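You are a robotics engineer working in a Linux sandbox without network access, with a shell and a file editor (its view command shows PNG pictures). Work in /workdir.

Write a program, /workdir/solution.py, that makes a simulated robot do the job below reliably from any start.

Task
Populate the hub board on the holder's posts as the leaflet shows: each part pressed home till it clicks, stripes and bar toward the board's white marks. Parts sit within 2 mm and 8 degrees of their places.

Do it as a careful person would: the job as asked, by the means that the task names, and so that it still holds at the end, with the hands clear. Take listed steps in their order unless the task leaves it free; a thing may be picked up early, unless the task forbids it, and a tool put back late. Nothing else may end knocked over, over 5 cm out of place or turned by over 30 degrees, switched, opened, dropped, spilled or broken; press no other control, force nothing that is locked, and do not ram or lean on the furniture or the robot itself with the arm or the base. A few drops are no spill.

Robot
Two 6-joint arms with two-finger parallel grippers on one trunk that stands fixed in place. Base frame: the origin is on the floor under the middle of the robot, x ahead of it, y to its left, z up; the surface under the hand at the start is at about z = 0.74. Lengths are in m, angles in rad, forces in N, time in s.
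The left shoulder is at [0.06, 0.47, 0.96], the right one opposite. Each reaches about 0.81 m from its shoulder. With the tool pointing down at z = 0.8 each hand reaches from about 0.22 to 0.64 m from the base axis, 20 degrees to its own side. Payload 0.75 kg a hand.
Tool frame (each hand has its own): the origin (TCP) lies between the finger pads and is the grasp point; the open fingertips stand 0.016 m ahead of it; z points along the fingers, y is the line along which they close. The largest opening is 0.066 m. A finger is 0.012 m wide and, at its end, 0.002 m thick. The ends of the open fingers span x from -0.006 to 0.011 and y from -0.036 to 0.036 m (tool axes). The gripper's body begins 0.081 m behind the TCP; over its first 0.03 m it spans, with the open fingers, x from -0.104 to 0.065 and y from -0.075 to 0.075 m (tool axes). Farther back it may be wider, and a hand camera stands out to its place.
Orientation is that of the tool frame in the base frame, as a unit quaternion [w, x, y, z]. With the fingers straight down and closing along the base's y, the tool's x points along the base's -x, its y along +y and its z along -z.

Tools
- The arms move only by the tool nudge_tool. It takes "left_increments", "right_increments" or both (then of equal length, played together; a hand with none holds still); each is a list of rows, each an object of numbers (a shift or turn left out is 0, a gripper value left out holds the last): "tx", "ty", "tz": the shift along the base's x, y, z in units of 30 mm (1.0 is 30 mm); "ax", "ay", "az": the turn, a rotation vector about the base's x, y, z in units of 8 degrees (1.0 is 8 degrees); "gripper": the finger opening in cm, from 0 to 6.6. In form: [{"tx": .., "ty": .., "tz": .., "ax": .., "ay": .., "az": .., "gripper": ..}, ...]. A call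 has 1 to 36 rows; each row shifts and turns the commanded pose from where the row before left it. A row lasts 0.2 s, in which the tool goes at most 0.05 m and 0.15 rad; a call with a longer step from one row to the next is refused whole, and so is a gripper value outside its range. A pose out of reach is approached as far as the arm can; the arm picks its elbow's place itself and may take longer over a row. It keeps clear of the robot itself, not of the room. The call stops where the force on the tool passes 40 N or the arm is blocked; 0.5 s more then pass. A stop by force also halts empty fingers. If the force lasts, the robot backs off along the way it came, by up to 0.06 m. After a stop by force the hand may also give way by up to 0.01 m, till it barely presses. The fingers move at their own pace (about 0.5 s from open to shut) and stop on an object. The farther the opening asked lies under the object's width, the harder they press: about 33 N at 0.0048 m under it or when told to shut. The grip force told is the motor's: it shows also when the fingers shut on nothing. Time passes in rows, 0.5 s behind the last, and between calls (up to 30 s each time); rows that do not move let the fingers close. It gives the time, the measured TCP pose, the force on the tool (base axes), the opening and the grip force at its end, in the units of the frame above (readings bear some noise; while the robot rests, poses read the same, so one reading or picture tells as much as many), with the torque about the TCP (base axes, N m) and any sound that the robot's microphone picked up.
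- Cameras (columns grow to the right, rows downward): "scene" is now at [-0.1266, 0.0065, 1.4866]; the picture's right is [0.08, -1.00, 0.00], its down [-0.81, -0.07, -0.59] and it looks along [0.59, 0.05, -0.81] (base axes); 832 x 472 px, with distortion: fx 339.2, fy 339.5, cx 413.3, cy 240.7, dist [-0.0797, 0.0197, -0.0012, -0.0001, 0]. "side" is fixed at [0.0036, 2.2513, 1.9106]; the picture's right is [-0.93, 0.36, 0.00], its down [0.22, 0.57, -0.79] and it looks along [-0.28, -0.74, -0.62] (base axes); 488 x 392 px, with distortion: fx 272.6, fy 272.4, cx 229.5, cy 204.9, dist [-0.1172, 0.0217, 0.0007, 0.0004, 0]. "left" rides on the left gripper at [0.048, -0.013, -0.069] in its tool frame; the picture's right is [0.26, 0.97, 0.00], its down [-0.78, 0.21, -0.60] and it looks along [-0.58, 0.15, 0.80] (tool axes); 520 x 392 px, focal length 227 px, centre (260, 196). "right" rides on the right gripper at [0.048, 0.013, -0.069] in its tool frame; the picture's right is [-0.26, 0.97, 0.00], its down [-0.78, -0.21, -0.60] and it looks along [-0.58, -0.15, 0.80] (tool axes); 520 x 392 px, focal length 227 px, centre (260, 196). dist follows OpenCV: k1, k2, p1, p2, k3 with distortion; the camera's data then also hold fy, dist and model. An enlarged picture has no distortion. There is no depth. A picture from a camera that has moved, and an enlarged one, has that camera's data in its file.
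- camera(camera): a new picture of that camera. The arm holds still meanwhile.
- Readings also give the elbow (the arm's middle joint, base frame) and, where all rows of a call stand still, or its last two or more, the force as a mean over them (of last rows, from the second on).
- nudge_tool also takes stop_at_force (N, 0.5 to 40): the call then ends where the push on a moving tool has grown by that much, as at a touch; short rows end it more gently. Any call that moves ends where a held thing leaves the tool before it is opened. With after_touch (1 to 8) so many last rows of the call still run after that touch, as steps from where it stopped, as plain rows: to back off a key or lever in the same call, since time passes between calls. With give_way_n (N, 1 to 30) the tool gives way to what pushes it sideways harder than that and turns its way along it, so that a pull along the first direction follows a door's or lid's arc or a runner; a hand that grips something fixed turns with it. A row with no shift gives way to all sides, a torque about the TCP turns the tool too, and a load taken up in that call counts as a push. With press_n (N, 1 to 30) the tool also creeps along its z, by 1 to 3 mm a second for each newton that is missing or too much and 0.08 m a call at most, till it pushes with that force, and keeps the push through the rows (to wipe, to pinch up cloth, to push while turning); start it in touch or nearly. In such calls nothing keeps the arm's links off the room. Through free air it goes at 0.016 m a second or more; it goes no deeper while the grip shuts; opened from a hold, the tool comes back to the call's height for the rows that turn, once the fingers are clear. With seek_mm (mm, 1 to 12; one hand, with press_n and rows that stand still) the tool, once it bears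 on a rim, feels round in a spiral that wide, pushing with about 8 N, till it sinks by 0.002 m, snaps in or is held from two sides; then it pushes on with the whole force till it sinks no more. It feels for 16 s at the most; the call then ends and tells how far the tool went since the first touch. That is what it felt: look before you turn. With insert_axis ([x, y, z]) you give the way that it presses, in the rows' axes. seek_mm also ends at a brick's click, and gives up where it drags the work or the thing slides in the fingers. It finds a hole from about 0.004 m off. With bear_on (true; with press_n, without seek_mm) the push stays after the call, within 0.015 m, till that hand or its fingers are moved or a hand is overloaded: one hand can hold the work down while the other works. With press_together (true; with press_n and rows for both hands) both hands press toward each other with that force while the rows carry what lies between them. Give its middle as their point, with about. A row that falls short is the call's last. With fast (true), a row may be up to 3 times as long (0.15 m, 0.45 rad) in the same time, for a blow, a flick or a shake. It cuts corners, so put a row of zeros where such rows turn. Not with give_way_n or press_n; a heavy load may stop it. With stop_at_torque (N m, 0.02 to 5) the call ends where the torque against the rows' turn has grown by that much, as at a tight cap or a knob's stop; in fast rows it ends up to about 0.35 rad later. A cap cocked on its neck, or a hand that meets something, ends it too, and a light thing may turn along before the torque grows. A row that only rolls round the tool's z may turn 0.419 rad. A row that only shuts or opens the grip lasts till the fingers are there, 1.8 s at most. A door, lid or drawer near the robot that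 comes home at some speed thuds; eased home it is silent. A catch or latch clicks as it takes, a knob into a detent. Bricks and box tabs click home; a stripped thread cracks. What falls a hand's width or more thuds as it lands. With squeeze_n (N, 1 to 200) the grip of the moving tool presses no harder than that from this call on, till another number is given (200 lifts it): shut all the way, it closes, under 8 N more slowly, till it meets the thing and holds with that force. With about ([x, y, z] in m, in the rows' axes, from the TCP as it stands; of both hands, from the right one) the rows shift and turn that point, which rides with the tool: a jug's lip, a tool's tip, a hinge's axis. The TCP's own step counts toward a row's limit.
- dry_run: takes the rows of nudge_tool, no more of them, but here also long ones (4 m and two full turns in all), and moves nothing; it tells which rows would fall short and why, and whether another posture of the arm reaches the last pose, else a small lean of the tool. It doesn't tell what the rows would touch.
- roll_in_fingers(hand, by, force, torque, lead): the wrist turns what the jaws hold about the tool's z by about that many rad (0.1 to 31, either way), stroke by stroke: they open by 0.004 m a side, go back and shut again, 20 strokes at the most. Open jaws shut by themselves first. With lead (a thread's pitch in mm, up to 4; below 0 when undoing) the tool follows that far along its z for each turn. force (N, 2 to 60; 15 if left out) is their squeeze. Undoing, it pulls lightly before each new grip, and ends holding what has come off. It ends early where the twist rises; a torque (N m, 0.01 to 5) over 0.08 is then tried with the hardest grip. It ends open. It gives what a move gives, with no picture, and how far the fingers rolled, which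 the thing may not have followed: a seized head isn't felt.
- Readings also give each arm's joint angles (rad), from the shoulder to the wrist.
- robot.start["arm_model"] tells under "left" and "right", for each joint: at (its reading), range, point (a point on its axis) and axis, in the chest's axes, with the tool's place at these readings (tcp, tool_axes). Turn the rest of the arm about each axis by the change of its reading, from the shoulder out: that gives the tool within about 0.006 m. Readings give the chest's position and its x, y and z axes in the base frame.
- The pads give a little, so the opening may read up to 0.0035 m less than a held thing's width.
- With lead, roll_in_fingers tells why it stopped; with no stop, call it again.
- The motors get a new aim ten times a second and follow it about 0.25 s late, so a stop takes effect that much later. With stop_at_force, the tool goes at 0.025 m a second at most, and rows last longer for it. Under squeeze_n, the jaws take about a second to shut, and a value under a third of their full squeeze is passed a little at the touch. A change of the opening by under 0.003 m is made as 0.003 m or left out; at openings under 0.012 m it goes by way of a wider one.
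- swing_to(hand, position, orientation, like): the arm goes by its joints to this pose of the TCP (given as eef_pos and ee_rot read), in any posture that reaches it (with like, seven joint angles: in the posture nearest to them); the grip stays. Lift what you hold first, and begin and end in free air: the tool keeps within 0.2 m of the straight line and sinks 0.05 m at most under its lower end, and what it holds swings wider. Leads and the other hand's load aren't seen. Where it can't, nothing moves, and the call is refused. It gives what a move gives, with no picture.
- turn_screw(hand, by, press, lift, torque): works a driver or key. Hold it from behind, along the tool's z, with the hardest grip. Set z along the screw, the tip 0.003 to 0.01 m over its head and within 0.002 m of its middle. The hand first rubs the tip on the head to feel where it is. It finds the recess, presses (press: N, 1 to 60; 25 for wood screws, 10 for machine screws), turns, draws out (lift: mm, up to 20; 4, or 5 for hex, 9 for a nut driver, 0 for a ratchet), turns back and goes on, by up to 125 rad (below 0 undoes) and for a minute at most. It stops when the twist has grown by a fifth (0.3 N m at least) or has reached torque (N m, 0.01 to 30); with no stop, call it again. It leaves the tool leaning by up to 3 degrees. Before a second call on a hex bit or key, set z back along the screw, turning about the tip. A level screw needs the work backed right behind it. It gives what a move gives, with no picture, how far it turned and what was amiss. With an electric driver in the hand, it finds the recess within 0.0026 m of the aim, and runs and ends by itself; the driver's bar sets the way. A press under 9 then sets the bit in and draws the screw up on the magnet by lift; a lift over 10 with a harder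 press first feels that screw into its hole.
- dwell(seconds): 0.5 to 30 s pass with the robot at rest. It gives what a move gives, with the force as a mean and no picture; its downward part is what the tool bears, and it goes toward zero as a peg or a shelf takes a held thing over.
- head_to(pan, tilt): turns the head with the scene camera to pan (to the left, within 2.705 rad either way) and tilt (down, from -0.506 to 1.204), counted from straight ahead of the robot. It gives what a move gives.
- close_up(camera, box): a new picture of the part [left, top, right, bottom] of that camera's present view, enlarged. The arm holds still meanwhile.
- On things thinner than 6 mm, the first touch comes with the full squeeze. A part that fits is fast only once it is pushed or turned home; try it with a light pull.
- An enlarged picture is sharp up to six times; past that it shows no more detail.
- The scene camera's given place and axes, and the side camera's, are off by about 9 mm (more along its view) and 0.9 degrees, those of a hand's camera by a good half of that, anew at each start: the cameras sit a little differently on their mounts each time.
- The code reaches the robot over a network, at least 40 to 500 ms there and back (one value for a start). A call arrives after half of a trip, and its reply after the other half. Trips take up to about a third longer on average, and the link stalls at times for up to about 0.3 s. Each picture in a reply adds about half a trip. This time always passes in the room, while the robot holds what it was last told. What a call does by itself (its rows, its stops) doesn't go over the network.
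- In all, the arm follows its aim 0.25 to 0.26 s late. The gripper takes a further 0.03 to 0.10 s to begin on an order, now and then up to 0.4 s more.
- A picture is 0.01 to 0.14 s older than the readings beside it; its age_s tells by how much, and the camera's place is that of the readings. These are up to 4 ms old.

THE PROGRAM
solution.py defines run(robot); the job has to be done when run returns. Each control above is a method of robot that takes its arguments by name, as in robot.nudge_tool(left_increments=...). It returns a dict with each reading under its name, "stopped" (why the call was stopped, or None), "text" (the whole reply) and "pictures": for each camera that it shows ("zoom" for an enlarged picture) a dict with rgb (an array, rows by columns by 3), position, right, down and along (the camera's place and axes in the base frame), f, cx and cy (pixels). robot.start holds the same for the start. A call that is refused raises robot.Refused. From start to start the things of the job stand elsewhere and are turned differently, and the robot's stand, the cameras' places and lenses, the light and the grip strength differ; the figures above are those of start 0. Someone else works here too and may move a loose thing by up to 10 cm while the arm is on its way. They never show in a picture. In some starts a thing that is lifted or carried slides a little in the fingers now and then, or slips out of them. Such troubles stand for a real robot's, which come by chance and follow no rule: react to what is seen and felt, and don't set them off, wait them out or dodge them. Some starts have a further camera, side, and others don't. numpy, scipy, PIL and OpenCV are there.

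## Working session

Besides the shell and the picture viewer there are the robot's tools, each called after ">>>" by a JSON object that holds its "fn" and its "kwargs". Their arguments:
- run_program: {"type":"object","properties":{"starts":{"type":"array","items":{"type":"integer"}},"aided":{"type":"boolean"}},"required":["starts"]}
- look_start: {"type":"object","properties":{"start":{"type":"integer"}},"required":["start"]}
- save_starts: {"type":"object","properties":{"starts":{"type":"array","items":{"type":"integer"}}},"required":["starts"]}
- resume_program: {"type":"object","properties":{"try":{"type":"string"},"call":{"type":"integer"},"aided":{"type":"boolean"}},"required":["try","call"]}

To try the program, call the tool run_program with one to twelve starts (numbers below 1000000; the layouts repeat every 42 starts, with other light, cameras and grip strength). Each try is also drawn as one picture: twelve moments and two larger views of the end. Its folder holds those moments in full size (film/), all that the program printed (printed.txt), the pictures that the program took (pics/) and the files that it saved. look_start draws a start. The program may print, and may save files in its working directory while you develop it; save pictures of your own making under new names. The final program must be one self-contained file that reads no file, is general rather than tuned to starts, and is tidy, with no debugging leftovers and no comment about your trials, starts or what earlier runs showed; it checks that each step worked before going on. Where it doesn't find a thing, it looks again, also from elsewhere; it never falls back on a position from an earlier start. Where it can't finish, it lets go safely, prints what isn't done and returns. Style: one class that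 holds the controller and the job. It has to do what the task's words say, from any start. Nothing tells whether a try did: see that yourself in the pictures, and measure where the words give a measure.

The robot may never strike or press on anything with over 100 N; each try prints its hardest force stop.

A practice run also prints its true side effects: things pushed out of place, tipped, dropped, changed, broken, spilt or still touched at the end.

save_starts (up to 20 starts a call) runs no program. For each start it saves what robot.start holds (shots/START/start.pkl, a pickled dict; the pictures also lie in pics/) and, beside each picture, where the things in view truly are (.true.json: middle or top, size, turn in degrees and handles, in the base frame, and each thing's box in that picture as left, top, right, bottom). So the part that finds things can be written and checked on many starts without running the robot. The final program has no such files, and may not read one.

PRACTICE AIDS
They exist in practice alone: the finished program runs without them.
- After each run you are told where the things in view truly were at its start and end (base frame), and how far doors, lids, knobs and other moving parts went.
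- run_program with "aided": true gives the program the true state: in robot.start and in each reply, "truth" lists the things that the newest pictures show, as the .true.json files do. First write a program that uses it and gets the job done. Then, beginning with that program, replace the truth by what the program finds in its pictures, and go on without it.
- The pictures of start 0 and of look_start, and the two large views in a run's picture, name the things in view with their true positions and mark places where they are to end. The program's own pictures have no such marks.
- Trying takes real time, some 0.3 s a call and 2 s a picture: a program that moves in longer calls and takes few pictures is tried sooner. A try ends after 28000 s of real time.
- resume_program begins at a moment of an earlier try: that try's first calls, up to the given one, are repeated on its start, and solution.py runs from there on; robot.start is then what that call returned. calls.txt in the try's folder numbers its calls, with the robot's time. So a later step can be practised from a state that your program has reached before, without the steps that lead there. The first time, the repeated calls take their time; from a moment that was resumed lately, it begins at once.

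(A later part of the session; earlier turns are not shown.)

```bash
cd /workdir; cat src/e_job.py
```

```text
# ---------------------------------------------------------------- the job

PARK = {hand: backward(hand, frame(-EZ, -EX, [280, 370 * SIDE[hand], 960])) for hand in HANDS}
WAIT = {hand: backward(hand, frame(-EZ, -EX, [400, 300 * SIDE[hand], 850])) for hand in HANDS}
ROW_KEYS, ROW_UNITS = ('tx', 'ty', 'tz', 'ax', 'ay', 'az'), np.repeat([30, np.radians(8)], 3)
LEAST_STEP = np.array([2, 5, 3, 3, 3, 3]) * 1e-3
PLATE_TOPS = {'left foam': FOAM_TOP, 'right foam': FOAM_TOP, 'board on risers': BOARD_ON_RISERS}
PLATE_SIZES = {'mat': MAT_SIZE, 'left foam': FOAM_SIZE, 'right foam': FOAM_SIZE, 'holder': HOLDER_SIZE, 'board': BOARD_SIZE}
KIT_PLACES = {name: shift([*FOAM_PLACE.get(name, BOARD_START), top - MAT_TOP]) for name, top in PLATE_TOPS.items()}
SURVEY_SIZE, SURVEY_ROWS, LEAFLET_FOOT = (860, 480), (-200, 215), 190
HANDOVER_COST, RELAY_COST = 3., 10.
STANDOFF, TAP_DEPTH = 60., 4.5
LIGHT, GENTLE, FIRM = 5., 10., 200.
TIME_ALLOWED = 12000.


def doubt(turns, shifts, axes=np.eye(4)):
    """A covariance from the spreads of the turns about, and the shifts along, some axes."""
    R = np.kron(np.eye(2), axes[:3, :3])
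    return R * np.r_[turns * np.ones(3), shifts * np.ones(3)] ** 2 @ R.T


class HubAssembler:
    """Controls both arms and does the job. A step that goes wrong raises RuntimeError and is tried anew."""

    def __init__(self, robot):
        self.robot, self.random = robot, np.random.default_rng(1)
        self.arms = {hand: Record(calibration=np.zeros(18), fingers=np.eye(4), skews=[], part=None, squeeze=FIRM)
                     for hand in HANDS}
        self.plates, self.loose, self.clutter, self.blanks, self.losses, self.filled = {}, [], [], [], [], ()
        self.margin, self.snaps, self.setbacks, self.combings = 30, 0, 0, 0
        self.head_camera, self.last_survey, self.deadline = None, None, robot.start['t'] + TIME_ALLOWED
        self.read(robot.start)
        for hand in HANDS:
            self.forget_command(hand)
        self.map_room()

    # ------------------------------------------------------------ readings and kinematics

    def read(self, reply):
        self.reply = reply
        self.snaps += 'snap' in str(reply.get('heard'))
        for hand, arm in self.arms.items():
            rotation = Rotation.from_quat(np.roll(reply[f'{hand}_ee_rot'], -1)).as_matrix()
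            T = pose(rotation, 1000 * np.array(reply[f'{hand}_eef_pos']))
            arm.q = sharpen(hand, np.delete(reply[f'{hand}_joint angles'], 2), 3e-4, T, 6e-4)
            arm.gap, arm.force = 1000 * reply[f'{hand}_finger_gap'], np.array(reply[f'{hand}_force'])
            arm.pinching = reply[f'{hand}_grip_force'] > 1

    def tool(self, hand, q=None):
        """The true pose of the tool."""
        arm = self.arms[hand]
        offsets, stand, _ = corrections(hand, arm.calibration)
        return stand @ forward(hand, (arm.q if q is None else q) + offsets) @ arm.fingers

    def solve(self, hand, T):
        """The joint readings at which the tool truly has this pose."""
        arm = self.arms[hand]
        offsets, stand, _ = corrections(hand, arm.calibration)
        return backward(hand, inverse(stand) @ T @ inverse(arm.fingers)) - offsets

    def mount(self, hand):
        arm = self.arms[hand]
        return inverse(arm.fingers) @ corrections(hand, arm.calibration)[2]

    def apart(self, hand, q, other_q=None, first=0):
        """The distance from the other arm at these joint angles."""
        other_q = self.arms[OTHER[hand]].q if other_q is None else other_q
        return gap_between(*(arm_balls(h, joints + self.arms[h].calibration[:6], first)
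                             for h, joints in ((hand, q), (OTHER[hand], other_q))))

    # ------------------------------------------------------------ motion

    def forget_command(self, hand):
        arm = self.arms[hand]
        arm.aim, arm.command, arm.bias = arm.q, commanded(hand, arm.q)[:3, 3], ORIGIN

    def send(self, hand, aims=(), gap=None, rest=0):
        """Command an arm through these joint angles, then let some rows pass."""
        arm = self.arms[hand]
        aims = np.vstack([arm.aim, *aims])
        T = shift(arm.bias) @ commanded(hand, aims)
        T[0, :3, 3] = arm.command
        rows = []
        for step in np.c_[np.diff(T[:, :3, 3], axis=0), twist(T[1:] @ inverse(T[:-1]))]:
            count = 1 + int(max(norm(step[:3]) / 49, norm(step[3:]) / .147))
            rows += [dict(zip(ROW_KEYS, (step / count / ROW_UNITS).tolist())) for _ in range(count)]
        rows += [{} for _ in range(rest)]
        if gap is not None:
            rows[0]['gripper'] = float(np.clip(gap, 0, 66)) / 10
        for first in range(0, len(rows), 36):
            self.read(self.robot.nudge_tool(**{f'{hand}_increments': rows[first:first + 36]}, squeeze_n=arm.squeeze))
            if self.reply['stopped'] or 'out of reach' in self.reply['text']:
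                self.forget_command(hand)
                raise RuntimeError(f"the {hand} arm fell short: {self.reply['stopped'] or 'out of reach'}")
        arm.aim, arm.command = aims[-1], T[-1, :3, 3]

    def follow(self, hand, legs, pace=36., gap=None, learning=1.):
        """Move along paths of joint angles, aiming beyond each joint by what its friction holds it back.

        A move that ends in free air teaches the arm's bias.
        """
        arm = self.arms[hand]
        q, slack, aims = arm.q, np.clip(arm.aim - arm.q, -SLACK, SLACK), []
        for step in np.vstack([eased(hand, np.array(leg), pace) for leg in legs]):
            q, slack = step, np.clip(slack + 12 * (step - q), -SLACK, SLACK)
            aims.append(q + slack)
        self.send(hand, aims, gap)
        if learning:
            miss = forward(hand, q)[:3, 3] - forward(hand, arm.q)[:3, 3]
            gain = learning * np.interp(norm(miss), (1.2, 3.5, 8, 20), (.4, .8, .8, .3))
            arm.aim, arm.bias = arm.q + slack, arm.bias + gain * miss

    def straight(self, hand, start, end):
        """Joint angles along the straight way of the fingertips between two poses."""
        t = np.linspace(0, 1, 9)[:, None]
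        a, b = apply(start, TIP), apply(end, TIP)
        return self.solve(hand, shift(t * (b - a)) @ about(turn(t * twist(end @ inverse(start))), a) @ start)

    def withdraw(self, hand, way):
        """Leave a tight place along a straight way, slowly at first."""
        T = self.tool(hand)
        poses = [T, shift(5 * unit(way)) @ T, shift(way) @ T]
        self.follow(hand, [self.straight(hand, a, b) for a, b in zip(poses, poses[1:])], 9.)

    def come_in(self, hand, T, way, learning=1.):
        """Back off and come in to a pose along a way, so that friction acts on each joint as it did before."""
        q, back = self.solve(hand, shift([ORIGIN, -way]) @ T)
        back = q - np.where(q < back, -1, 1) * np.maximum(np.abs(q - back), LEAST_STEP)
        self.follow(hand, [[self.arms[hand].q, back], [back, q]], 6., learning=learning)

    def settle(self, hand, T, way, tolerance, tries=5):
        """Come in to a pose until the fingertips are there within the tolerance; true if they get there.

        A bump teaches nothing about the arm's bias, and the second one ends the attempt.
        """
        arm, bumps = self.arms[hand], 0
        for attempt in range(tries):
            bias = arm.bias
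            self.come_in(hand, T, way, 1. if attempt < 2 else .55)
            miss = apply(T, TIP) - apply(self.tool(hand), TIP)
            if norm(miss * [1, 1, 1.4]) < tolerance * (1 + .12 * attempt):
                return True
            if miss @ unit(way) > 2.5 and arm.force @ unit(way) < -10:
                arm.bias, bumps = bias, bumps + 1
                if bumps == 2:
                    break
        return False

    def grip(self, hand, gap):
        """Move the fingers, with the arm's pull against its own friction taken off."""
        arm = self.arms[hand]
        rest = 3 if arm.squeeze == FIRM else 6
        try:
            self.send(hand, [arm.q], gap, rest)
        except RuntimeError:        # a part that passes from one hand to the other stops the call
            self.send(hand, [arm.q], gap, rest)

    def lowest(self, hand, q):
        return apply(self.tool(hand, q), OUTLINE)[..., 2].min(-1) - self.margin

    def route(self, hand, start, goal):
        """Legs that lead up, across and down to the goal, clear of the room and of the other arm; or None."""
        up, down = (self.straight(hand, T, shift(max(SAFE_HEIGHT - self.lowest(hand, q), 0) * EZ) @ T)
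                    for q, T in ((start, self.tool(hand, start)), (goal, self.tool(hand, goal))))
        up[0], down[0] = start, goal
        t = np.linspace(0, 1, 41)
        for hump in (0, 60, 140):
            swing = np.linspace(up[-1], down[-1], len(t))
            for _ in range(5):
                lack = np.maximum(SAFE_HEIGHT + hump * np.sin(np.pi * t) - self.lowest(hand, swing),
                                  np.minimum(130 * np.sin(np.pi * t), 30) - over_platform(hand, swing))
                swing[1:-1, 1] -= np.maximum(lack[1:-1], 0) / 550
            legs = [up, swing, down[::-1]]
            if (self.apart(hand, np.vstack(legs)).min() >= min(8 + self.margin, self.apart(hand, start) - 2)
                    and headroom(self.reliefs[12], self.tool(hand, swing[3:-3]), BODY_SKIN).min() > 0):
                return [leg for leg in legs if np.abs(leg[-1] - leg[0]).max() > 1e-3] or [swing]
        return None

    def in_free_air(self, hand, tools):
        """Joint angles for these poses of the tool, and their strain, which is infinite close to the table."""
        q = self.solve(hand, tools)
        cost = strain(hand, q)
        live = cost < np.inf
        cost[live] += np.where(headroom(self.reliefs[12], tools[live], np.vstack([BODY_SKIN, OUTLINE])) > 8, 0, np.inf)
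        return q, cost

    def way_out(self, hand):
        """A short straight leg that takes a hand well away from the other arm."""
        T = self.tool(hand)
        ends = shift(70 * direction(*grid(np.arange(12) * np.pi / 6, (0., .5, 1., 1.4)))) @ T
        legs = np.array([self.straight(hand, T, end) for end in ends])
        room = self.apart(hand, legs)
        return legs[np.argmin(np.minimum(self.in_free_air(hand, ends)[1], 99) - room[:, -1] / 10 - room.min(1))]

    def berth(self, hand):
        """Where a hand stands aside: an empty one out of the head's sight, a loaded one low over the table."""
        return (PARK if self.arms[hand].part is None else WAIT)[hand]

    def way_to(self, hand, goal):
        """A route to the goal, if need be away from the other arm first, or by way of the berth; or None."""
        start, berth, out = self.arms[hand].q, self.berth(hand), self.way_out(hand)
        for legs, stops in (([], [start, goal]), ([out], [out[-1], goal]), ([], [start, berth, goal]),
                            ([out], [out[-1], berth, goal])):
            routes = [self.route(hand, a, b) for a, b in zip(stops, stops[1:])]
            if all(routes):
                return sum(routes, legs)
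        return None

    def travel(self, hand, goal, gap=None):
        """Go to these joint angles; the other arm, if empty, is parked when it is in the way."""
        legs = self.route(hand, self.arms[hand].q, goal)
        if legs is None:
            if self.arms[OTHER[hand]].part is None:
                self.park(OTHER[hand])
            legs = self.way_to(hand, goal)
        if legs is None:
            raise RuntimeError(f'no way for the {hand} arm')
        self.follow(hand, legs, gap=gap)

    def park(self, hand):
        berth = self.berth(hand)
        if np.abs(self.arms[hand].q - berth).max() > .1:
            out = self.way_out(hand)
            self.follow(hand, self.way_to(hand, berth) or [out, [out[-1], berth]])

    def park_both(self):
        for hand in sorted(HANDS, key=lambda hand: -SIDE[hand] * self.tool(hand)[1, 3]):
            self.park(hand)

    # ------------------------------------------------------------ the room

    def standing(self, without=None):
        """The kinds and poses of the parts that lie about or sit on the board."""
        return ([(part.kind, part.pose) for part in self.loose if part is not without]
                + [(seat[0], self.plates['board'] @ seat_pose(seat)) for seat in self.filled])

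    def map_room(self, without=None):
        """Draw the ground, and reliefs with margins of some mm, from all that is known to be on the table."""
        ground = np.full(RELIEF_SIZE, TABLE, np.float32)
        for name, size in PLATE_SIZES.items():
            if name in self.plates:
                raise_relief(ground, footprint(self.plates[name], size), self.plates[name][2, 3])
        relief, things = ground.copy(), [(points, TABLE + 70) for points in self.clutter]
        if 'mat' in self.plates:
            mat = self.plates['mat']
            foot = max([LEAFLET_FOOT] + [apply(inverse(mat) @ part.pose, hull_points(part.kind))[:, 1].max() + 14
                                         for part in self.loose])
            things += [(footprint(mat @ shift([0, foot + 100 + step, 0]), (520, 200)), 790 + 2.5 * step)
                       for step in range(0, 130, 20)]
            things += [(footprint(mat @ shift([*place, 0]), RISER_SIZE), BOARD_ON_RISERS - 1) for place in RISER_PLACES]
        if 'board' in self.plates:
            board = self.plates['board']
            things += [(footprint(self.plates['holder'] @ shift(post), (5, 5)), BOARD_ON_POSTS + 4) for post in POSTS]
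            things += [(footprint(board @ shift([x, y, 0]), (2 * a, 2 * b)), board[2, 3] + top)
                       for x, y, _, top, a, b in board_model().solids if without != 'headers']
        for kind, T in self.standing(without):
            points = apply(T, hull_points(kind))
            things.append((points, points[:, 2].max() + 1.5))
        for points, height in things:
            raise_relief(relief, points, height)
        self.ground, self.reliefs = ground, {margin: widened(relief, margin) for margin in (0, 1, 2, 3, 12)}

    def rate(self, hand, holds, T, clearance=TIP_CLEARANCE):
        """The holds that a hand can have of a thing at the poses T, with their costs and the fingers' travel."""
        tools = T @ inverse(holds.hold)
        holds = with_cost(holds, strain(hand, self.solve(hand, tools)) + 1.5 * (1 + tools[:, 2, 2]), tool=tools)
        cost, travel = np.full(len(holds.cost), np.inf), np.zeros(len(holds.cost))
        for width in np.unique(holds.width):
            live = np.flatnonzero(holds.width == width)
            for opening, margin, price in FINGER_ROOM:
                room = headroom(self.reliefs[margin], holds.tool[live], finger_skin(width - 1, opening + 1)) - clearance
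                live, room = live[room > 0], room[room > 0]
                cost[live], travel[live] = price + np.maximum(1 - room / 1.3, 0), opening
        holds = with_cost(holds, cost, travel=travel)
        room = headroom(self.reliefs[12], holds.tool, BODY_SKIN)
        return with_cost(holds, np.where(room > 2, 2.5 * np.maximum(1 - room / 20, 0) ** 2, np.inf))

    def cheapest(self, cost, count=1, variety=0.):
        """Indices of the lowest costs; chance has a say for variety, and more so after setbacks."""
        order = np.argsort(cost + self.random.random(len(cost)) * (variety + .7 * min(self.setbacks, 5)))[:count]
        return order[cost[order] < np.inf]

    # ------------------------------------------------------------ pictures

    def picture(self, camera, point=None, span=None):
        """A picture, enlarged so that it spans some mm round a point if one is given.

        A hand camera's place, less its steady skew against the readings, sharpens the arm's joint angles.
        """
        if self.reply['t'] > self.deadline:
            raise TimeoutError('the time is up')
        if point is None:
            data = self.robot.camera(camera=camera)['pictures'][camera]
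        else:
            lens = self.head if camera == 'scene' else self.lens(camera)
            extent = span * lens.K[0, 0] / max(apply(inverse(lens.camera), point)[2], 1) / lens.size[1]
            half = lens.size / 2 * np.clip(extent, 1 / 6, 1)
            centre = np.clip(project(lens, point), half, lens.size - half)
            data = self.robot.close_up(camera=camera, box=np.r_[centre - half, centre + half].tolist())['pictures']['zoom']
        picture = Record(
            rgb=data['rgb'], size=np.array(data['rgb'].shape[1::-1]), screens=[],
            K=np.array([[data['f'], 0, data['cx'] - .5], [0, data['f'], data['cy'] - .5], [0, 0, 1]]),
            camera=frame(data['along'], data['right'], 1000 * np.array(data['position'])))
        if camera in HANDS:
            arm, seen = self.arms[camera], picture.camera @ inverse(CAMERA[camera])
            arm.skews.append(seen[:3, 3] - forward(camera, arm.q)[:3, 3])
            arm.q = picture.q = sharpen(camera, arm.q, 2e-3, shift(-np.median(arm.skews, 0)) @ seen, 1e-4)
            picture.camera, picture.screens = self.lens(camera).camera, self.screens(HANDS)
        return picture

    def lens(self, hand):
        return Record(camera=self.tool(hand) @ self.mount(hand), size=PICTURE,
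                      K=np.array([[FOCAL, 0, PICTURE[0] / 2], [0, FOCAL, PICTURE[1] / 2], [0, 0, 1]]))

    def screens(self, hands):
        return [solid for hand in hands for solid in placed(self.tool(hand), finger_solids(self.arms[hand].gap))]

    def vantages(self, hand, point, distances, elevations):
        """Joint angles and camera places, the present ones if they do, from which a hand sees a point."""
        azimuth, elevation, distance, roll = grid(np.arange(24) * np.pi / 12, elevations, distances, np.arange(8) * np.pi / 4)
        way = direction(azimuth, elevation)
        eyes = point + distance[:, None] * way
        tools = frame(-way, direction(azimuth + np.pi / 2), eyes) @ spin(EZ, roll) @ spin(EX, -.4) @ inverse(self.mount(hand))
        q = self.solve(hand, tools)
        keep = np.flatnonzero(strain(hand, q) < 2)
        keep = keep[(headroom(self.reliefs[12], tools[keep], OUTLINE) > 8) & (self.lowest(hand, q[keep]) > SAFE_HEIGHT - 25)]
        q, eyes, lens = q[keep], eyes[keep], self.lens(hand)
        way = lens.camera[:3, 3] - point
        if ((np.abs(project(lens, point) - (260, 90)) < (150, 45)).all() and way @ lens.camera[:3, 2] < 0
                and .7 * min(distances) < norm(way) < 1.15 * max(distances) and unit(way)[2] > np.sin(min(elevations))):
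            q, eyes = np.vstack([q, self.arms[hand].q]), np.vstack([eyes, point + way])
        return q, eyes

    def effort(self, hand, q):
        travel = np.abs((q - self.arms[hand].q) * [2, 2, 2, 1, 1, 1]).max(1)
        return .5 * travel + .4 * (travel > 0) + strain(hand, q)

    def blocked(self, eyes, points):
        """Whether things on the table hide each of the points from each eye."""
        rays = unit(eyes[:, None] - points)[:, :, None] * np.arange(12, 70, 2.)[:, None] + points[:, None]
        return (rays[..., 2] < height_at(self.reliefs[0], rays) - 1.5).any(-1)

    def look(self, point, span, earlier=(), distances=(140, 200), elevations=(.75, 1., 1.3), marks=None):
        """A picture of a point by the handiest empty hand, from another side than the earlier pictures.

        The marks are places that should not be hidden.
        """
        choices, marks = [], point + 2 * np.eye(3) if marks is None else marks
        for hand in HANDS:
            if self.arms[hand].part is None:
                q, eyes = self.vantages(hand, point, distances, elevations)
                hidden, crowded = self.blocked(eyes, marks), self.apart(hand, q) < 15
                cost = self.effort(hand, q) + norm(eyes - point) / 150 + 2 * crowded
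                if self.arms[OTHER[hand]].part is not None:
                    screens = self.screens([OTHER[hand]]) + placed(self.tool(OTHER[hand]), BODY_SOLIDS)
                    hidden |= np.transpose([behind_screens(screens, mark, eyes, -.5) for mark in marks])
                    cost[crowded] = np.inf
                for picture in earlier:
                    cost += 12 * np.maximum(unit(eyes - point) @ unit(picture.camera[:3, 3] - point) - .68, 0)
                cost += 6 * hidden.mean(1)
                choices += [(cost[i], hand, q[i]) for i in self.cheapest(cost, 12)]
        for _, hand, q in sorted(choices, key=lambda choice: choice[0]):
            arm, other = self.arms[hand], self.arms[OTHER[hand]]
            if np.any(q != arm.q) or arm.gap < 60:
                if other.part is not None and self.way_to(hand, q) is None:
                    continue
                self.travel(hand, q, 66)
            ray = np.linspace(self.lens(hand).camera[:3, 3], point, 12), np.linspace(0, 12, 12)
            if other.part is None and gap_between(arm_balls(OTHER[hand], other.q), ray) < 0:
                self.park(OTHER[hand])
            return self.picture(hand, point, span)
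        raise RuntimeError('a place cannot be looked at')

    def overview(self):
        """An enlarged picture of the table from the head, with both hands out of the way.

        The mat's corners tell at first where the head's camera is, and from then on whether the kit has been shifted.
        """
        self.park_both()
        picture, mat = self.picture('scene', self.focus, 490), self.plates['mat']
        picture.camera = picture.camera if self.head_camera is None else self.head_camera
        seen, expected = find_corners(picture, 'mat', MAT_SIZE, mat), footprint(mat, MAT_SIZE)
        if self.head_camera is None:
            if seen is None:
                raise RuntimeError('the mat is not in sight')
            self.head_camera = picture.camera = camera_by_corners(picture, seen, expected)
        elif seen is not None and norm(seen - expected).max() > 3.5:
            self.plates = {name: plate_pose(seen) @ inverse(mat) @ T for name, T in self.plates.items()}
        return picture

    # ------------------------------------------------------------ calibration

    def calibrate(self):
        """Find the kit, and the errors of both arms and their cameras."""
        self.plates, self.margin, sights = {}, 30, []
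        self.park_both()
        self.read(self.robot.head_to(pan=0., tilt=.85))
        self.head, table = self.picture('scene'), shift([450, 0, MAT_TOP]) @ spin(EZ, -np.pi / 2)
        corners = find_corners(self.picture('scene', table[:3, 3], 560), 'mat', MAT_SIZE, table)
        if corners is None:
            raise RuntimeError('the mat is not in sight')
        self.focus, self.plates['mat'] = corners.mean(0), plate_pose(corners)
        self.plates.update({name: self.plates['mat'] @ place for name, place in KIT_PLACES.items()})
        self.map_room()
        for hand in HANDS:
            self.sight_plates(hand, sights)
            self.park(hand)
            self.fit_fingers(hand)
        seen = {sight.name for sight in sights}
        mat = np.mean([self.plates[name] @ inverse(KIT_PLACES[name]) for name in seen & FOAM_PLACE.keys() or seen], 0)
        self.plates['mat'] = frame(EZ, mat[:3, 0], np.r_[mat[:2, 3], MAT_TOP])
        self.plates.update({name: self.plates['mat'] @ KIT_PLACES[name] for name in KIT_PLACES.keys() - seen})
        self.plates['holder'] = self.plates['mat'] @ shift([*HOLDER_PLACE, HOLDER_TOP - MAT_TOP])
        self.plates['board'], self.margin = self.plates['board on risers'], 0
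        self.map_room()
        return True

    def sight_information(self, hand, q, point):
        """What a sight of a plate at this point tells about the calibration, for each of these postures."""
        steps = np.vstack([np.zeros(18), np.diag(CALIBRATION_SPREAD) / 100])
        seen = inverse(camera_pose(hand, q[:, None], self.arms[hand].calibration + steps)) @ shift(point)
        J = 100 * np.concatenate([(seen[:, 1:, :3, 3] - seen[:, :1, :3, 3]) / .3,
                                  twist(inverse(seen[:, :1]) @ seen[:, 1:]) / .003], -1)
        return J @ J.transpose(0, 2, 1)

    def sight_plates(self, hand, sights, count=12):
        """Look at the plates' holes from the postures that tell most about the arm's errors."""
        known, misses = np.eye(18), dict.fromkeys(PLATE_TOPS, 0)
        while sum(sight.hand == hand for sight in sights) < count:
            if sum(misses.values()) > count:
                raise RuntimeError(f'the {hand} camera does not make out the holes')
            choices = []
            for name in PLATE_TOPS:
                point = self.plates[name][:3, 3]
                q = self.vantages(hand, point, (170, 230), (.7, 1., 1.35))[0][:-1:3]
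                if len(q):
                    information = self.sight_information(hand, q, point)
                    gain = np.linalg.slogdet(known + information)[1] - .8 * self.effort(hand, q) - 3 * misses[name]
                    choices.append((gain.max(), name, q[gain.argmax()], information[gain.argmax()]))
            _, name, q, information = max(choices, key=lambda choice: choice[0])
            self.travel(hand, q, 66)
            picture = self.picture(hand, self.plates[name][:3, 3], 150)
            found = find_holes(picture, HOLES[name], self.plates[name])
            if found:
                sights.append(Record(hand=hand, name=name, q=picture.q, seen=inverse(found.camera) @ shift(found.centre),
                                     centre=found.centre))
                known = known + information
                self.fit_calibration(sights)
            else:
                known, misses[name] = known + information / 50, misses[name] + 1

    def fit_calibration(self, sights):
        """Fit both arms' errors and the plates' places to all sights."""
        names = list(PLATE_TOPS)
        rough = self.plates['mat'] @ np.array(list(KIT_PLACES.values()))
        spread = np.r_[CALIBRATION_SPREAD, CALIBRATION_SPREAD, np.tile([25, 25, .2, .05], len(names))]

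        def plates(x):
            x = x[36:].reshape(-1, 4)
            return rough @ shift(x[:, :3]) @ spin(EZ, x[:, 3])

        def misfit(scaled):
            x, errors = scaled * spread, [scaled / 3]
            for i, hand in enumerate(HANDS):
                own = [sight for sight in sights if sight.hand == hand]
                if own:
                    seen = camera_pose(hand, np.array([s.q for s in own]), x[18 * i:18 * i + 18]) @ [s.seen for s in own]
                    D = inverse(plates(x)[[names.index(s.name) for s in own]] @ shift([s.centre for s in own])) @ seen
                    errors += [D[:, :3, 3].ravel() / .9, twist(D).ravel() / .009]
            return np.concatenate(errors)

        start = least_squares(misfit, np.zeros(len(spread)), max_nfev=3).x
        x = least_squares(misfit, start, loss='soft_l1', max_nfev=8).x * spread
        self.plates.update(zip(names, plates(x)))
        for i, hand in enumerate(HANDS):
            self.arms[hand].calibration = x[18 * i:18 * i + 18]

    def fit_fingers(self, hand):
        """Find where exactly a hand's camera sees its own fingertips."""
        arm = self.arms[hand]
        for gap in (24, 12):
            self.grip(hand, gap)
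            picture = self.picture(hand, apply(self.tool(hand), TIP), 34)
            picture.screens, T = self.screens([hand]), self.tool(hand)
            view, model = view_of(picture, apply(T, TIP), 22, .02), finger_model(arm.gap)
            fit = refine(model, T[None], [view], doubt=doubt(.003, [.6, .6, .03], view.camera))[0]
            if fit.share > .3:
                arm.fingers = arm.fingers @ inverse(T) @ fit.pose
```

```bash
cd /workdir; sed -n 240,270p src/g_parts.py; cat src/f_find.py
```

```text
        if not plans:
            raise RuntimeError(f'there is no room to put a {part.kind} down')
        plan = min(plans, key=lambda plan: plan.cost + self.plan_pick(Record(kind=part.kind, pose=plan.pose), seat, takers,
                                                                      2 * RELAY_COST).cost)
        self.travel(hand, self.solve(hand, shift(30 * EZ) @ plan.tool))
        self.settle(hand, shift(7 * EZ) @ plan.tool, -8 * EZ, 1.5)
        self.come_in(hand, plan.tool, -8 * EZ)
        self.abandon(hand, plan.travel)
        self.withdraw(hand, 35 * EZ)
        found, _ = self.examine(middle_of(part.kind, plan.pose), [part.kind])
        if found:
            found.just_laid = True
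            self.losses.pop()
            self.loose.append(found)
            self.map_room()

    def hand_over(self, giver, meeting):
        """Let the other hand take the held part by a hold that suits its seat."""
        taker, part, offer = OTHER[giver], self.arms[giver].part, meeting.offer
        self.make_room(giver, meeting.q, 50)
        self.travel(giver, meeting.q)
        self.grip(giver, 0)
        goal = self.tool(giver) @ part.hold @ inverse(offer.hold)
        self.travel(taker, self.solve(taker, goal @ shift(-STANDOFF * EZ)), offer.width + 16)
        self.follow(taker, [self.straight(taker, self.tool(taker), goal @ shift(-28 * EZ))], 12.)
        self.grip(taker, offer.width + 16)
        picture = self.picture(taker, middle_of(part.kind, self.tool(giver) @ part.hold), 46)
        seen_from = picture.camera
        part.known = self.fit_hold(giver, self.views_of_hold(giver, picture))
        T = self.tool(giver) @ part.hold
        takers = subset(meeting.takers, norm(twist(inverse(goal) @ T @ inverse(meeting.takers.hold))) < .45)

    # ------------------------------------------------------------ finding the parts

    def missing(self):
        """The kinds of the parts that are neither on the board, nor in a hand, nor known to lie about."""
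        known = self.loose + [arm.part for arm in self.arms.values() if arm.part is not None]
        return Counter(seat[0] for seat in SEATS if seat not in self.filled) - Counter(part.kind for part in known)

    def spots(self, picture, plane, odd, faintest):
        """Places on the table, each with its strength, where a picture's map on a plane has its peaks."""
        row, column = np.nonzero((odd == cv2.dilate(odd, np.ones((15, 15)))) & (odd > faintest))
        points = apply(plane, np.c_[column - odd.shape[1] / 2, row - odd.shape[0] / 2, 0 * row])
        pixels, eye = project(picture, points), picture.camera[:3, 3]
        for _ in range(2):
            points = on_plane(picture, pixels, height_at(self.ground, points)[:, None] + 4)
        depth, board = apply(inverse(self.plates['mat']), points)[:, 1], self.plates['board']
        on_board = np.abs(apply(inverse(board), on_plane(picture, pixels, board[2, 3])))
        posts = np.vstack([apply(self.plates['holder'], POSTS + z * EZ) for z in (0, 12)]), np.full(8, 11)
        rays = np.linspace(points, eye + .2 * (points - eye), 80, axis=1), np.zeros(80)
        hiding = [posts] + [arm_balls(hand, self.arms[hand].q) for hand in HANDS if not picture.screens]
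        keep = ((depth > SURVEY_ROWS[0]) & (depth < SURVEY_ROWS[1]) & ~behind_screens(picture.screens, eye, points, -6)
                & ((on_board[:, :2] > np.array(BOARD_SIZE) / 2 + 3).any(1) | bool(picture.screens))
                & np.all([gap_between(rays, balls) > 0 for balls in hiding]
                         + [~within(outline[:, :2], points[:, :2], 8) for outline in self.clutter], 0))
        ledge = np.ptp(height_at(self.ground, points[:, None] + 7 * direction(np.arange(8) * np.pi / 4)), axis=1) > 1
        strength = odd[row, column] - .08 * ledge - .08 * (depth > LEAFLET_FOOT)
        return [Record(point=points[i], strength=strength[i]) for i in np.flatnonzero(keep & (strength > faintest))]

    def rested(self, kind, T):
        """The pose of a loose part, set level and on the ground where it nearly is."""
        tilt = levelling(kind, T)
        if norm(tilt) < .06:
            T = about(turn(tilt), middle_of(kind, T)) @ T
        points = apply(T, hull_points(kind))
        clearance = (points[:, 2] - height_at(self.ground, points)).min()
        return shift(-clearance * EZ * (-1.8 < clearance < 3)) @ T

    def fresh_views(self, pictures, point, known):
        """Views of a point, without the edges of known parts."""
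        views = [view_of(picture, point, 26, .6) for picture in pictures]
        for view, (kind, T) in product(views, known):
            if norm(middle_of(kind, T) - point) < 45:
                view.strength *= ~within(in_view(view, apply(T, hull_points(kind))), view.points, .7)
        return views

    def busiest(self, views, point):
        """The spot near a point where the views show the most edges."""
        offsets = np.stack(grid(*[np.arange(-16, 17, 2)] * 2, [0]), -1)
        points = np.c_[(point + offsets)[:, :2], height_at(self.ground, point + offsets) + 4]
        busy = np.min([busyness(view, points) for view in views], 0) * (1 - (norm(offsets) / 32) ** 2)
        return Record(point=points[busy.argmax()], strength=busy.max() / 200)

    def examine(self, point, kinds):
        """The part of one of these kinds that lies at a point, or None; and a spot beside it that may be another."""
        pictures = [self.look(point, 58)]
        pictures.append(self.look(point, 58, pictures))
        views = self.fresh_views(pictures, point, self.standing())
        part, spot = identify(views, point, kinds, False), self.busiest(views, point)
        if part.share < .56 and (part.share > .38 or spot.strength > .12):
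            point = middle_of(part.kind, part.pose) if part.share > .47 else spot.point
            pictures.append(self.look(point, 54, pictures))
            closer = identify(self.fresh_views(pictures, point, self.standing()), point, kinds, True)
            part = max(part, closer, key=lambda fit: fit.score)
        if part.share < .5:
            return None, None
        part.pose, part.just_laid = self.rested(part.kind, part.pose), False
        return part, self.busiest(self.fresh_views(pictures, point, self.standing() + [(part.kind, part.pose)]), point)

    def examine_spots(self, spots, wanted):
        """Examine spots, the likeliest first, for as long as parts of the wanted kinds are missing."""
        last = self.plates['mat'][:3, 3]
        while self.missing().keys() & wanted:
            known = np.reshape([middle_of(*part) for part in self.standing()], (-1, 3))
            spots = [spot for spot in spots if (norm(known - spot.point) > 12).all()]
            if not spots:
                return
            blanks = np.reshape(self.blanks, (-1, 3))
            spots.sort(key=lambda spot: min(spot.strength, .25) - norm(spot.point - last) / 8000
                       - .15 * (norm(blanks - spot.point) < 8).sum())
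            last = spots.pop().point
            part, beside = self.examine(last, list(PARTS))
            if part and self.missing()[part.kind] and (norm(known - middle_of(part.kind, part.pose)) > 7).all():
                self.loose.append(part)
                self.map_room()
                spots += [beside] if beside.strength > .14 else []
            else:
                self.blanks.append(last)

    def survey(self, wanted=(), faintest=.12):
        """Look from the head: first at what has changed since the last time, then for missing parts of the wanted kinds."""
        picture, plane = self.overview(), self.plates['mat'] @ shift(4 * EZ)
        change = changed_spots(self.last_survey or picture, picture, plane, SURVEY_SIZE)
        self.last_survey, self.clutter = picture, find_clutter(picture, self.plates['mat'], (1100, 440))
        loose, self.loose = self.loose, []
        for part in loose:
            point = middle_of(part.kind, part.pose)
            u, v, _ = apply(inverse(plane), on_plane(picture, project(picture, [point]), plane[2, 3])[0])
            if part.just_laid or map_coordinates(change, [[v + SURVEY_SIZE[1] / 2], [u + SURVEY_SIZE[0] / 2]], order=1) < .09:
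                self.loose.append(part)
            else:
                self.losses.append((part.kind, point))
            part.just_laid = False
        self.map_room()
        if self.missing():
            odd = odd_spots(picture, plane, SURVEY_SIZE)
            self.examine_spots(self.spots(picture, plane, np.minimum(odd, 2 * change - .08), .06), set(PARTS))
            self.examine_spots(self.spots(picture, plane, odd, faintest), wanted)
        while self.losses:
            kind, point = self.losses.pop()
            self.comb([point], {kind})
        return True

    def comb(self, points, wanted):
        """Look with the hands round some points of the table for missing parts of the wanted kinds."""
        for point in points:
            if self.missing().keys() & wanted:
                place = pose(self.plates['mat'][:3, :3], np.r_[point[:2], height_at(self.ground, point) + 4])
                picture = self.look(place[:3, 3], 170, distances=(210, 250), elevations=(1., 1.3))
                self.examine_spots(self.spots(picture, place, odd_spots(picture, place, (170, 170)), .12), wanted)

    def search_for(self, kind):
        """The loose parts of a kind; where none is known, the whole table is searched, ever more closely."""
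        def known():
            return [part for part in self.loose if part.kind == kind]
        self.survey()
        if not known():
            self.survey({kind}, .07)
        if not known():
            self.combings += 1
            if self.combings > 3:
                raise TimeoutError(f'a {kind} is nowhere to be found')
            v, u = grid((35, 165, -135, -50), np.arange(-330, 331, 110))
            self.comb(apply(self.plates['mat'], np.c_[u, v, 0 * u]), {kind})
        return known()

    # ------------------------------------------------------------ the board

    def find_plate(self, name, colour, size):
        """Look from the head for a plate that is not where it was."""
        corners = find_corners(self.overview(), colour, size, self.plates[name])
        if corners is not None:
            self.plates[name] = plate_pose(corners)
            self.map_room()

    def sight_holder(self):
        pictures = []
        for _ in range(4):
            holder = self.plates['holder']
            pictures.append(self.look(holder[:3, 3], 210, pictures[-1:], (220, 260), (1., 1.3)))
            fit = track(holder_model(), holder, [view_of(pictures[-1], holder[:3, 3], 115, .01)], 14,
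                        doubt([.001, .001, .05], [8, 8, .1]))
            if fit.share > .5:
                self.plates['holder'] = frame(EZ, fit.pose[:3, 0], np.r_[fit.pose[:2, 3], HOLDER_TOP])
                return self.plates['holder']
            self.find_plate('holder', 'black', HOLDER_SIZE)
        raise RuntimeError('the holder is not in sight')

    def sight_board(self, board):
        """The pose of the empty board, from its holes; None if it is not near the given pose."""
        pictures, marks = [], apply(board, HOLES['board'][::6] + 2 * EZ)
        for _ in range(2):
            pictures.append(self.look(board[:3, 3], 160, pictures, (180, 230), marks=marks))
            found = find_holes(pictures[-1], HOLES['board'], board)
            if found:
                return pictures[-1].camera @ inverse(found.camera)
        return None

    def board_home(self):
        return self.plates['holder'] @ shift((BOARD_ON_POSTS - HOLDER_TOP) * EZ)

    def mount_board(self):
        """Take the next step toward having the board on the posts; true once it is seen to sit there."""
        if self.carrier():
            self.lower_board(self.carrier())
            return False
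        board = self.sight_board(self.plates['board'])
        if board is None:
            self.find_plate('board', 'yellow', BOARD_SIZE)
            return False
        self.plates['board'] = board
        self.map_room()
        self.sight_holder()
        if norm(apply(board, POSTS) - apply(self.board_home(), POSTS)).max() > 2.6:
            self.take_board(board)
            return False
        self.plates['board'] = frame(EZ, board[:3, 0], np.r_[board[:2, 3], BOARD_ON_POSTS])
        self.map_room()
        return True

    def take_board(self, board):
        """Lift the board by its headers, for the posts or else for a place on the risers that both hands reach."""
        between = self.plates['board on risers'] @ shift([20, -28, 0])
        goals = [(self.board_home(), 0)] + [(between, 3.5)] * bool(norm(between[:3, 3] - board[:3, 3]) > 15)
        self.map_room('headers')
        choices = [(hand, goal, self.rate(hand, self.rate(hand, with_cost(board_holds(), price), goal), board))
                   for hand, (goal, price) in product(HANDS, goals)]
        self.map_room()
        hand, goal, holds = min(choices, key=lambda choice: choice[2].cost.min(initial=np.inf))
        if not len(holds.cost):
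            raise RuntimeError('the board is out of reach')
        best, headers = subset(holds, self.cheapest(holds.cost)[0]), apply(board, np.r_[CHIP_SEAT, 0])
        self.travel(hand, self.solve(hand, shift(35 * EZ) @ best.tool), 34)
        fit = track(board_model(), board, [view_of(self.picture(hand, headers, 80), headers, 40, .02)], 5,
                    doubt([.002, .002, .02], [3, 3, .2]))
        if fit.share < .25:
            raise RuntimeError('the board is not where it was')
        self.close_on(hand, fit.pose @ inverse(best.hold), best.width, best.travel, -14 * EZ)
        self.arms[hand].part = Record(kind='board', hold=inverse(self.tool(hand)) @ fit.pose, goal=goal, known=True)
        self.withdraw(hand, 28 * EZ)

    def lower_board(self, hand):
        """Carry the board over its goal, line it up while the other hand watches, and let it down."""
        part, home = self.arms[hand].part, self.arms[hand].part.goal
        self.follow(hand, [self.straight(hand, self.tool(hand), shift(26 * EZ) @ home @ inverse(part.hold))], 15.)
        self.plates['board'] = hover = shift(12 * EZ) @ home
        self.map_room()
        for _ in range(4):
            self.settle(hand, hover @ inverse(part.hold), -10 * EZ, 1.5)
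            expected = self.tool(hand) @ part.hold
            board = self.sight_board(expected)
            if board is not None:
                part.hold = inverse(self.tool(hand)) @ board
                if norm(apply(board, POSTS) - apply(expected, POSTS)).max() < 1.6:
                    break
        self.settle(hand, shift(7.5 * EZ) @ home @ inverse(part.hold), -8 * EZ, .8, 11)
        self.come_in(hand, shift(-1.5 * EZ) @ home @ inverse(part.hold), -9 * EZ, 0)
        self.plates['board'] = home
        self.let_go(hand, 9)
        self.withdraw(hand, 35 * EZ)
        self.park(hand)

    # ------------------------------------------------------------ gripping

    def carrier(self):
        """The hand that holds something, if any."""
        return next((hand for hand in HANDS if self.arms[hand].part is not None), None)

    def close_on(self, hand, T, width, travel, way, rough=False, squeeze=FIRM):
        """Bring the fingers round a thing of some width, along a way, and shut them on it."""
        arm = self.arms[hand]
        self.follow(hand, [self.straight(hand, self.tool(hand), shift(-1.6 * way) @ T)], 12., width + travel)
        self.settle(hand, shift(-way) @ T, .6 * way, 1.3)
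        if not (self.settle(hand, T, way, .9, 5 if rough else 11) or rough):
            self.withdraw(hand, -3 * way)
            raise RuntimeError(f'the {hand} hand does not get to its place')
        arm.squeeze = squeeze
        self.grip(hand, 0)
        if arm.gap < 1.5 or abs(arm.gap + 1 - width) > 2.2 and not rough:
            self.let_go(hand, max(width + travel - arm.gap, 4))
            self.withdraw(hand, -3 * way)
            raise RuntimeError(f'the {hand} fingers missed')

    def let_go(self, hand, travel):
        arm = self.arms[hand]
        arm.part = None
        self.grip(hand, arm.gap + 1 + travel)
        arm.squeeze = FIRM

    def abandon(self, hand, travel):
        """Let go of a part that is not home; it counts as lost until it is found again."""
        part = self.arms[hand].part
        self.losses.append((part.kind, middle_of(part.kind, self.tool(hand) @ part.hold)))
        self.let_go(hand, travel)

    def draw_apart(self, hand):
        """Draw an open hand back from the part that the other one holds, or else the part out of its fingers."""
        way = -STANDOFF * self.tool(hand)[:3, 2]
        own, other = (self.in_free_air(h, shift([w]) @ self.tool(h))[1][0] for h, w in ((hand, way), (OTHER[hand], -way)))
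        self.withdraw(*((OTHER[hand], -way) if other + 3 < own else (hand, way)))
```

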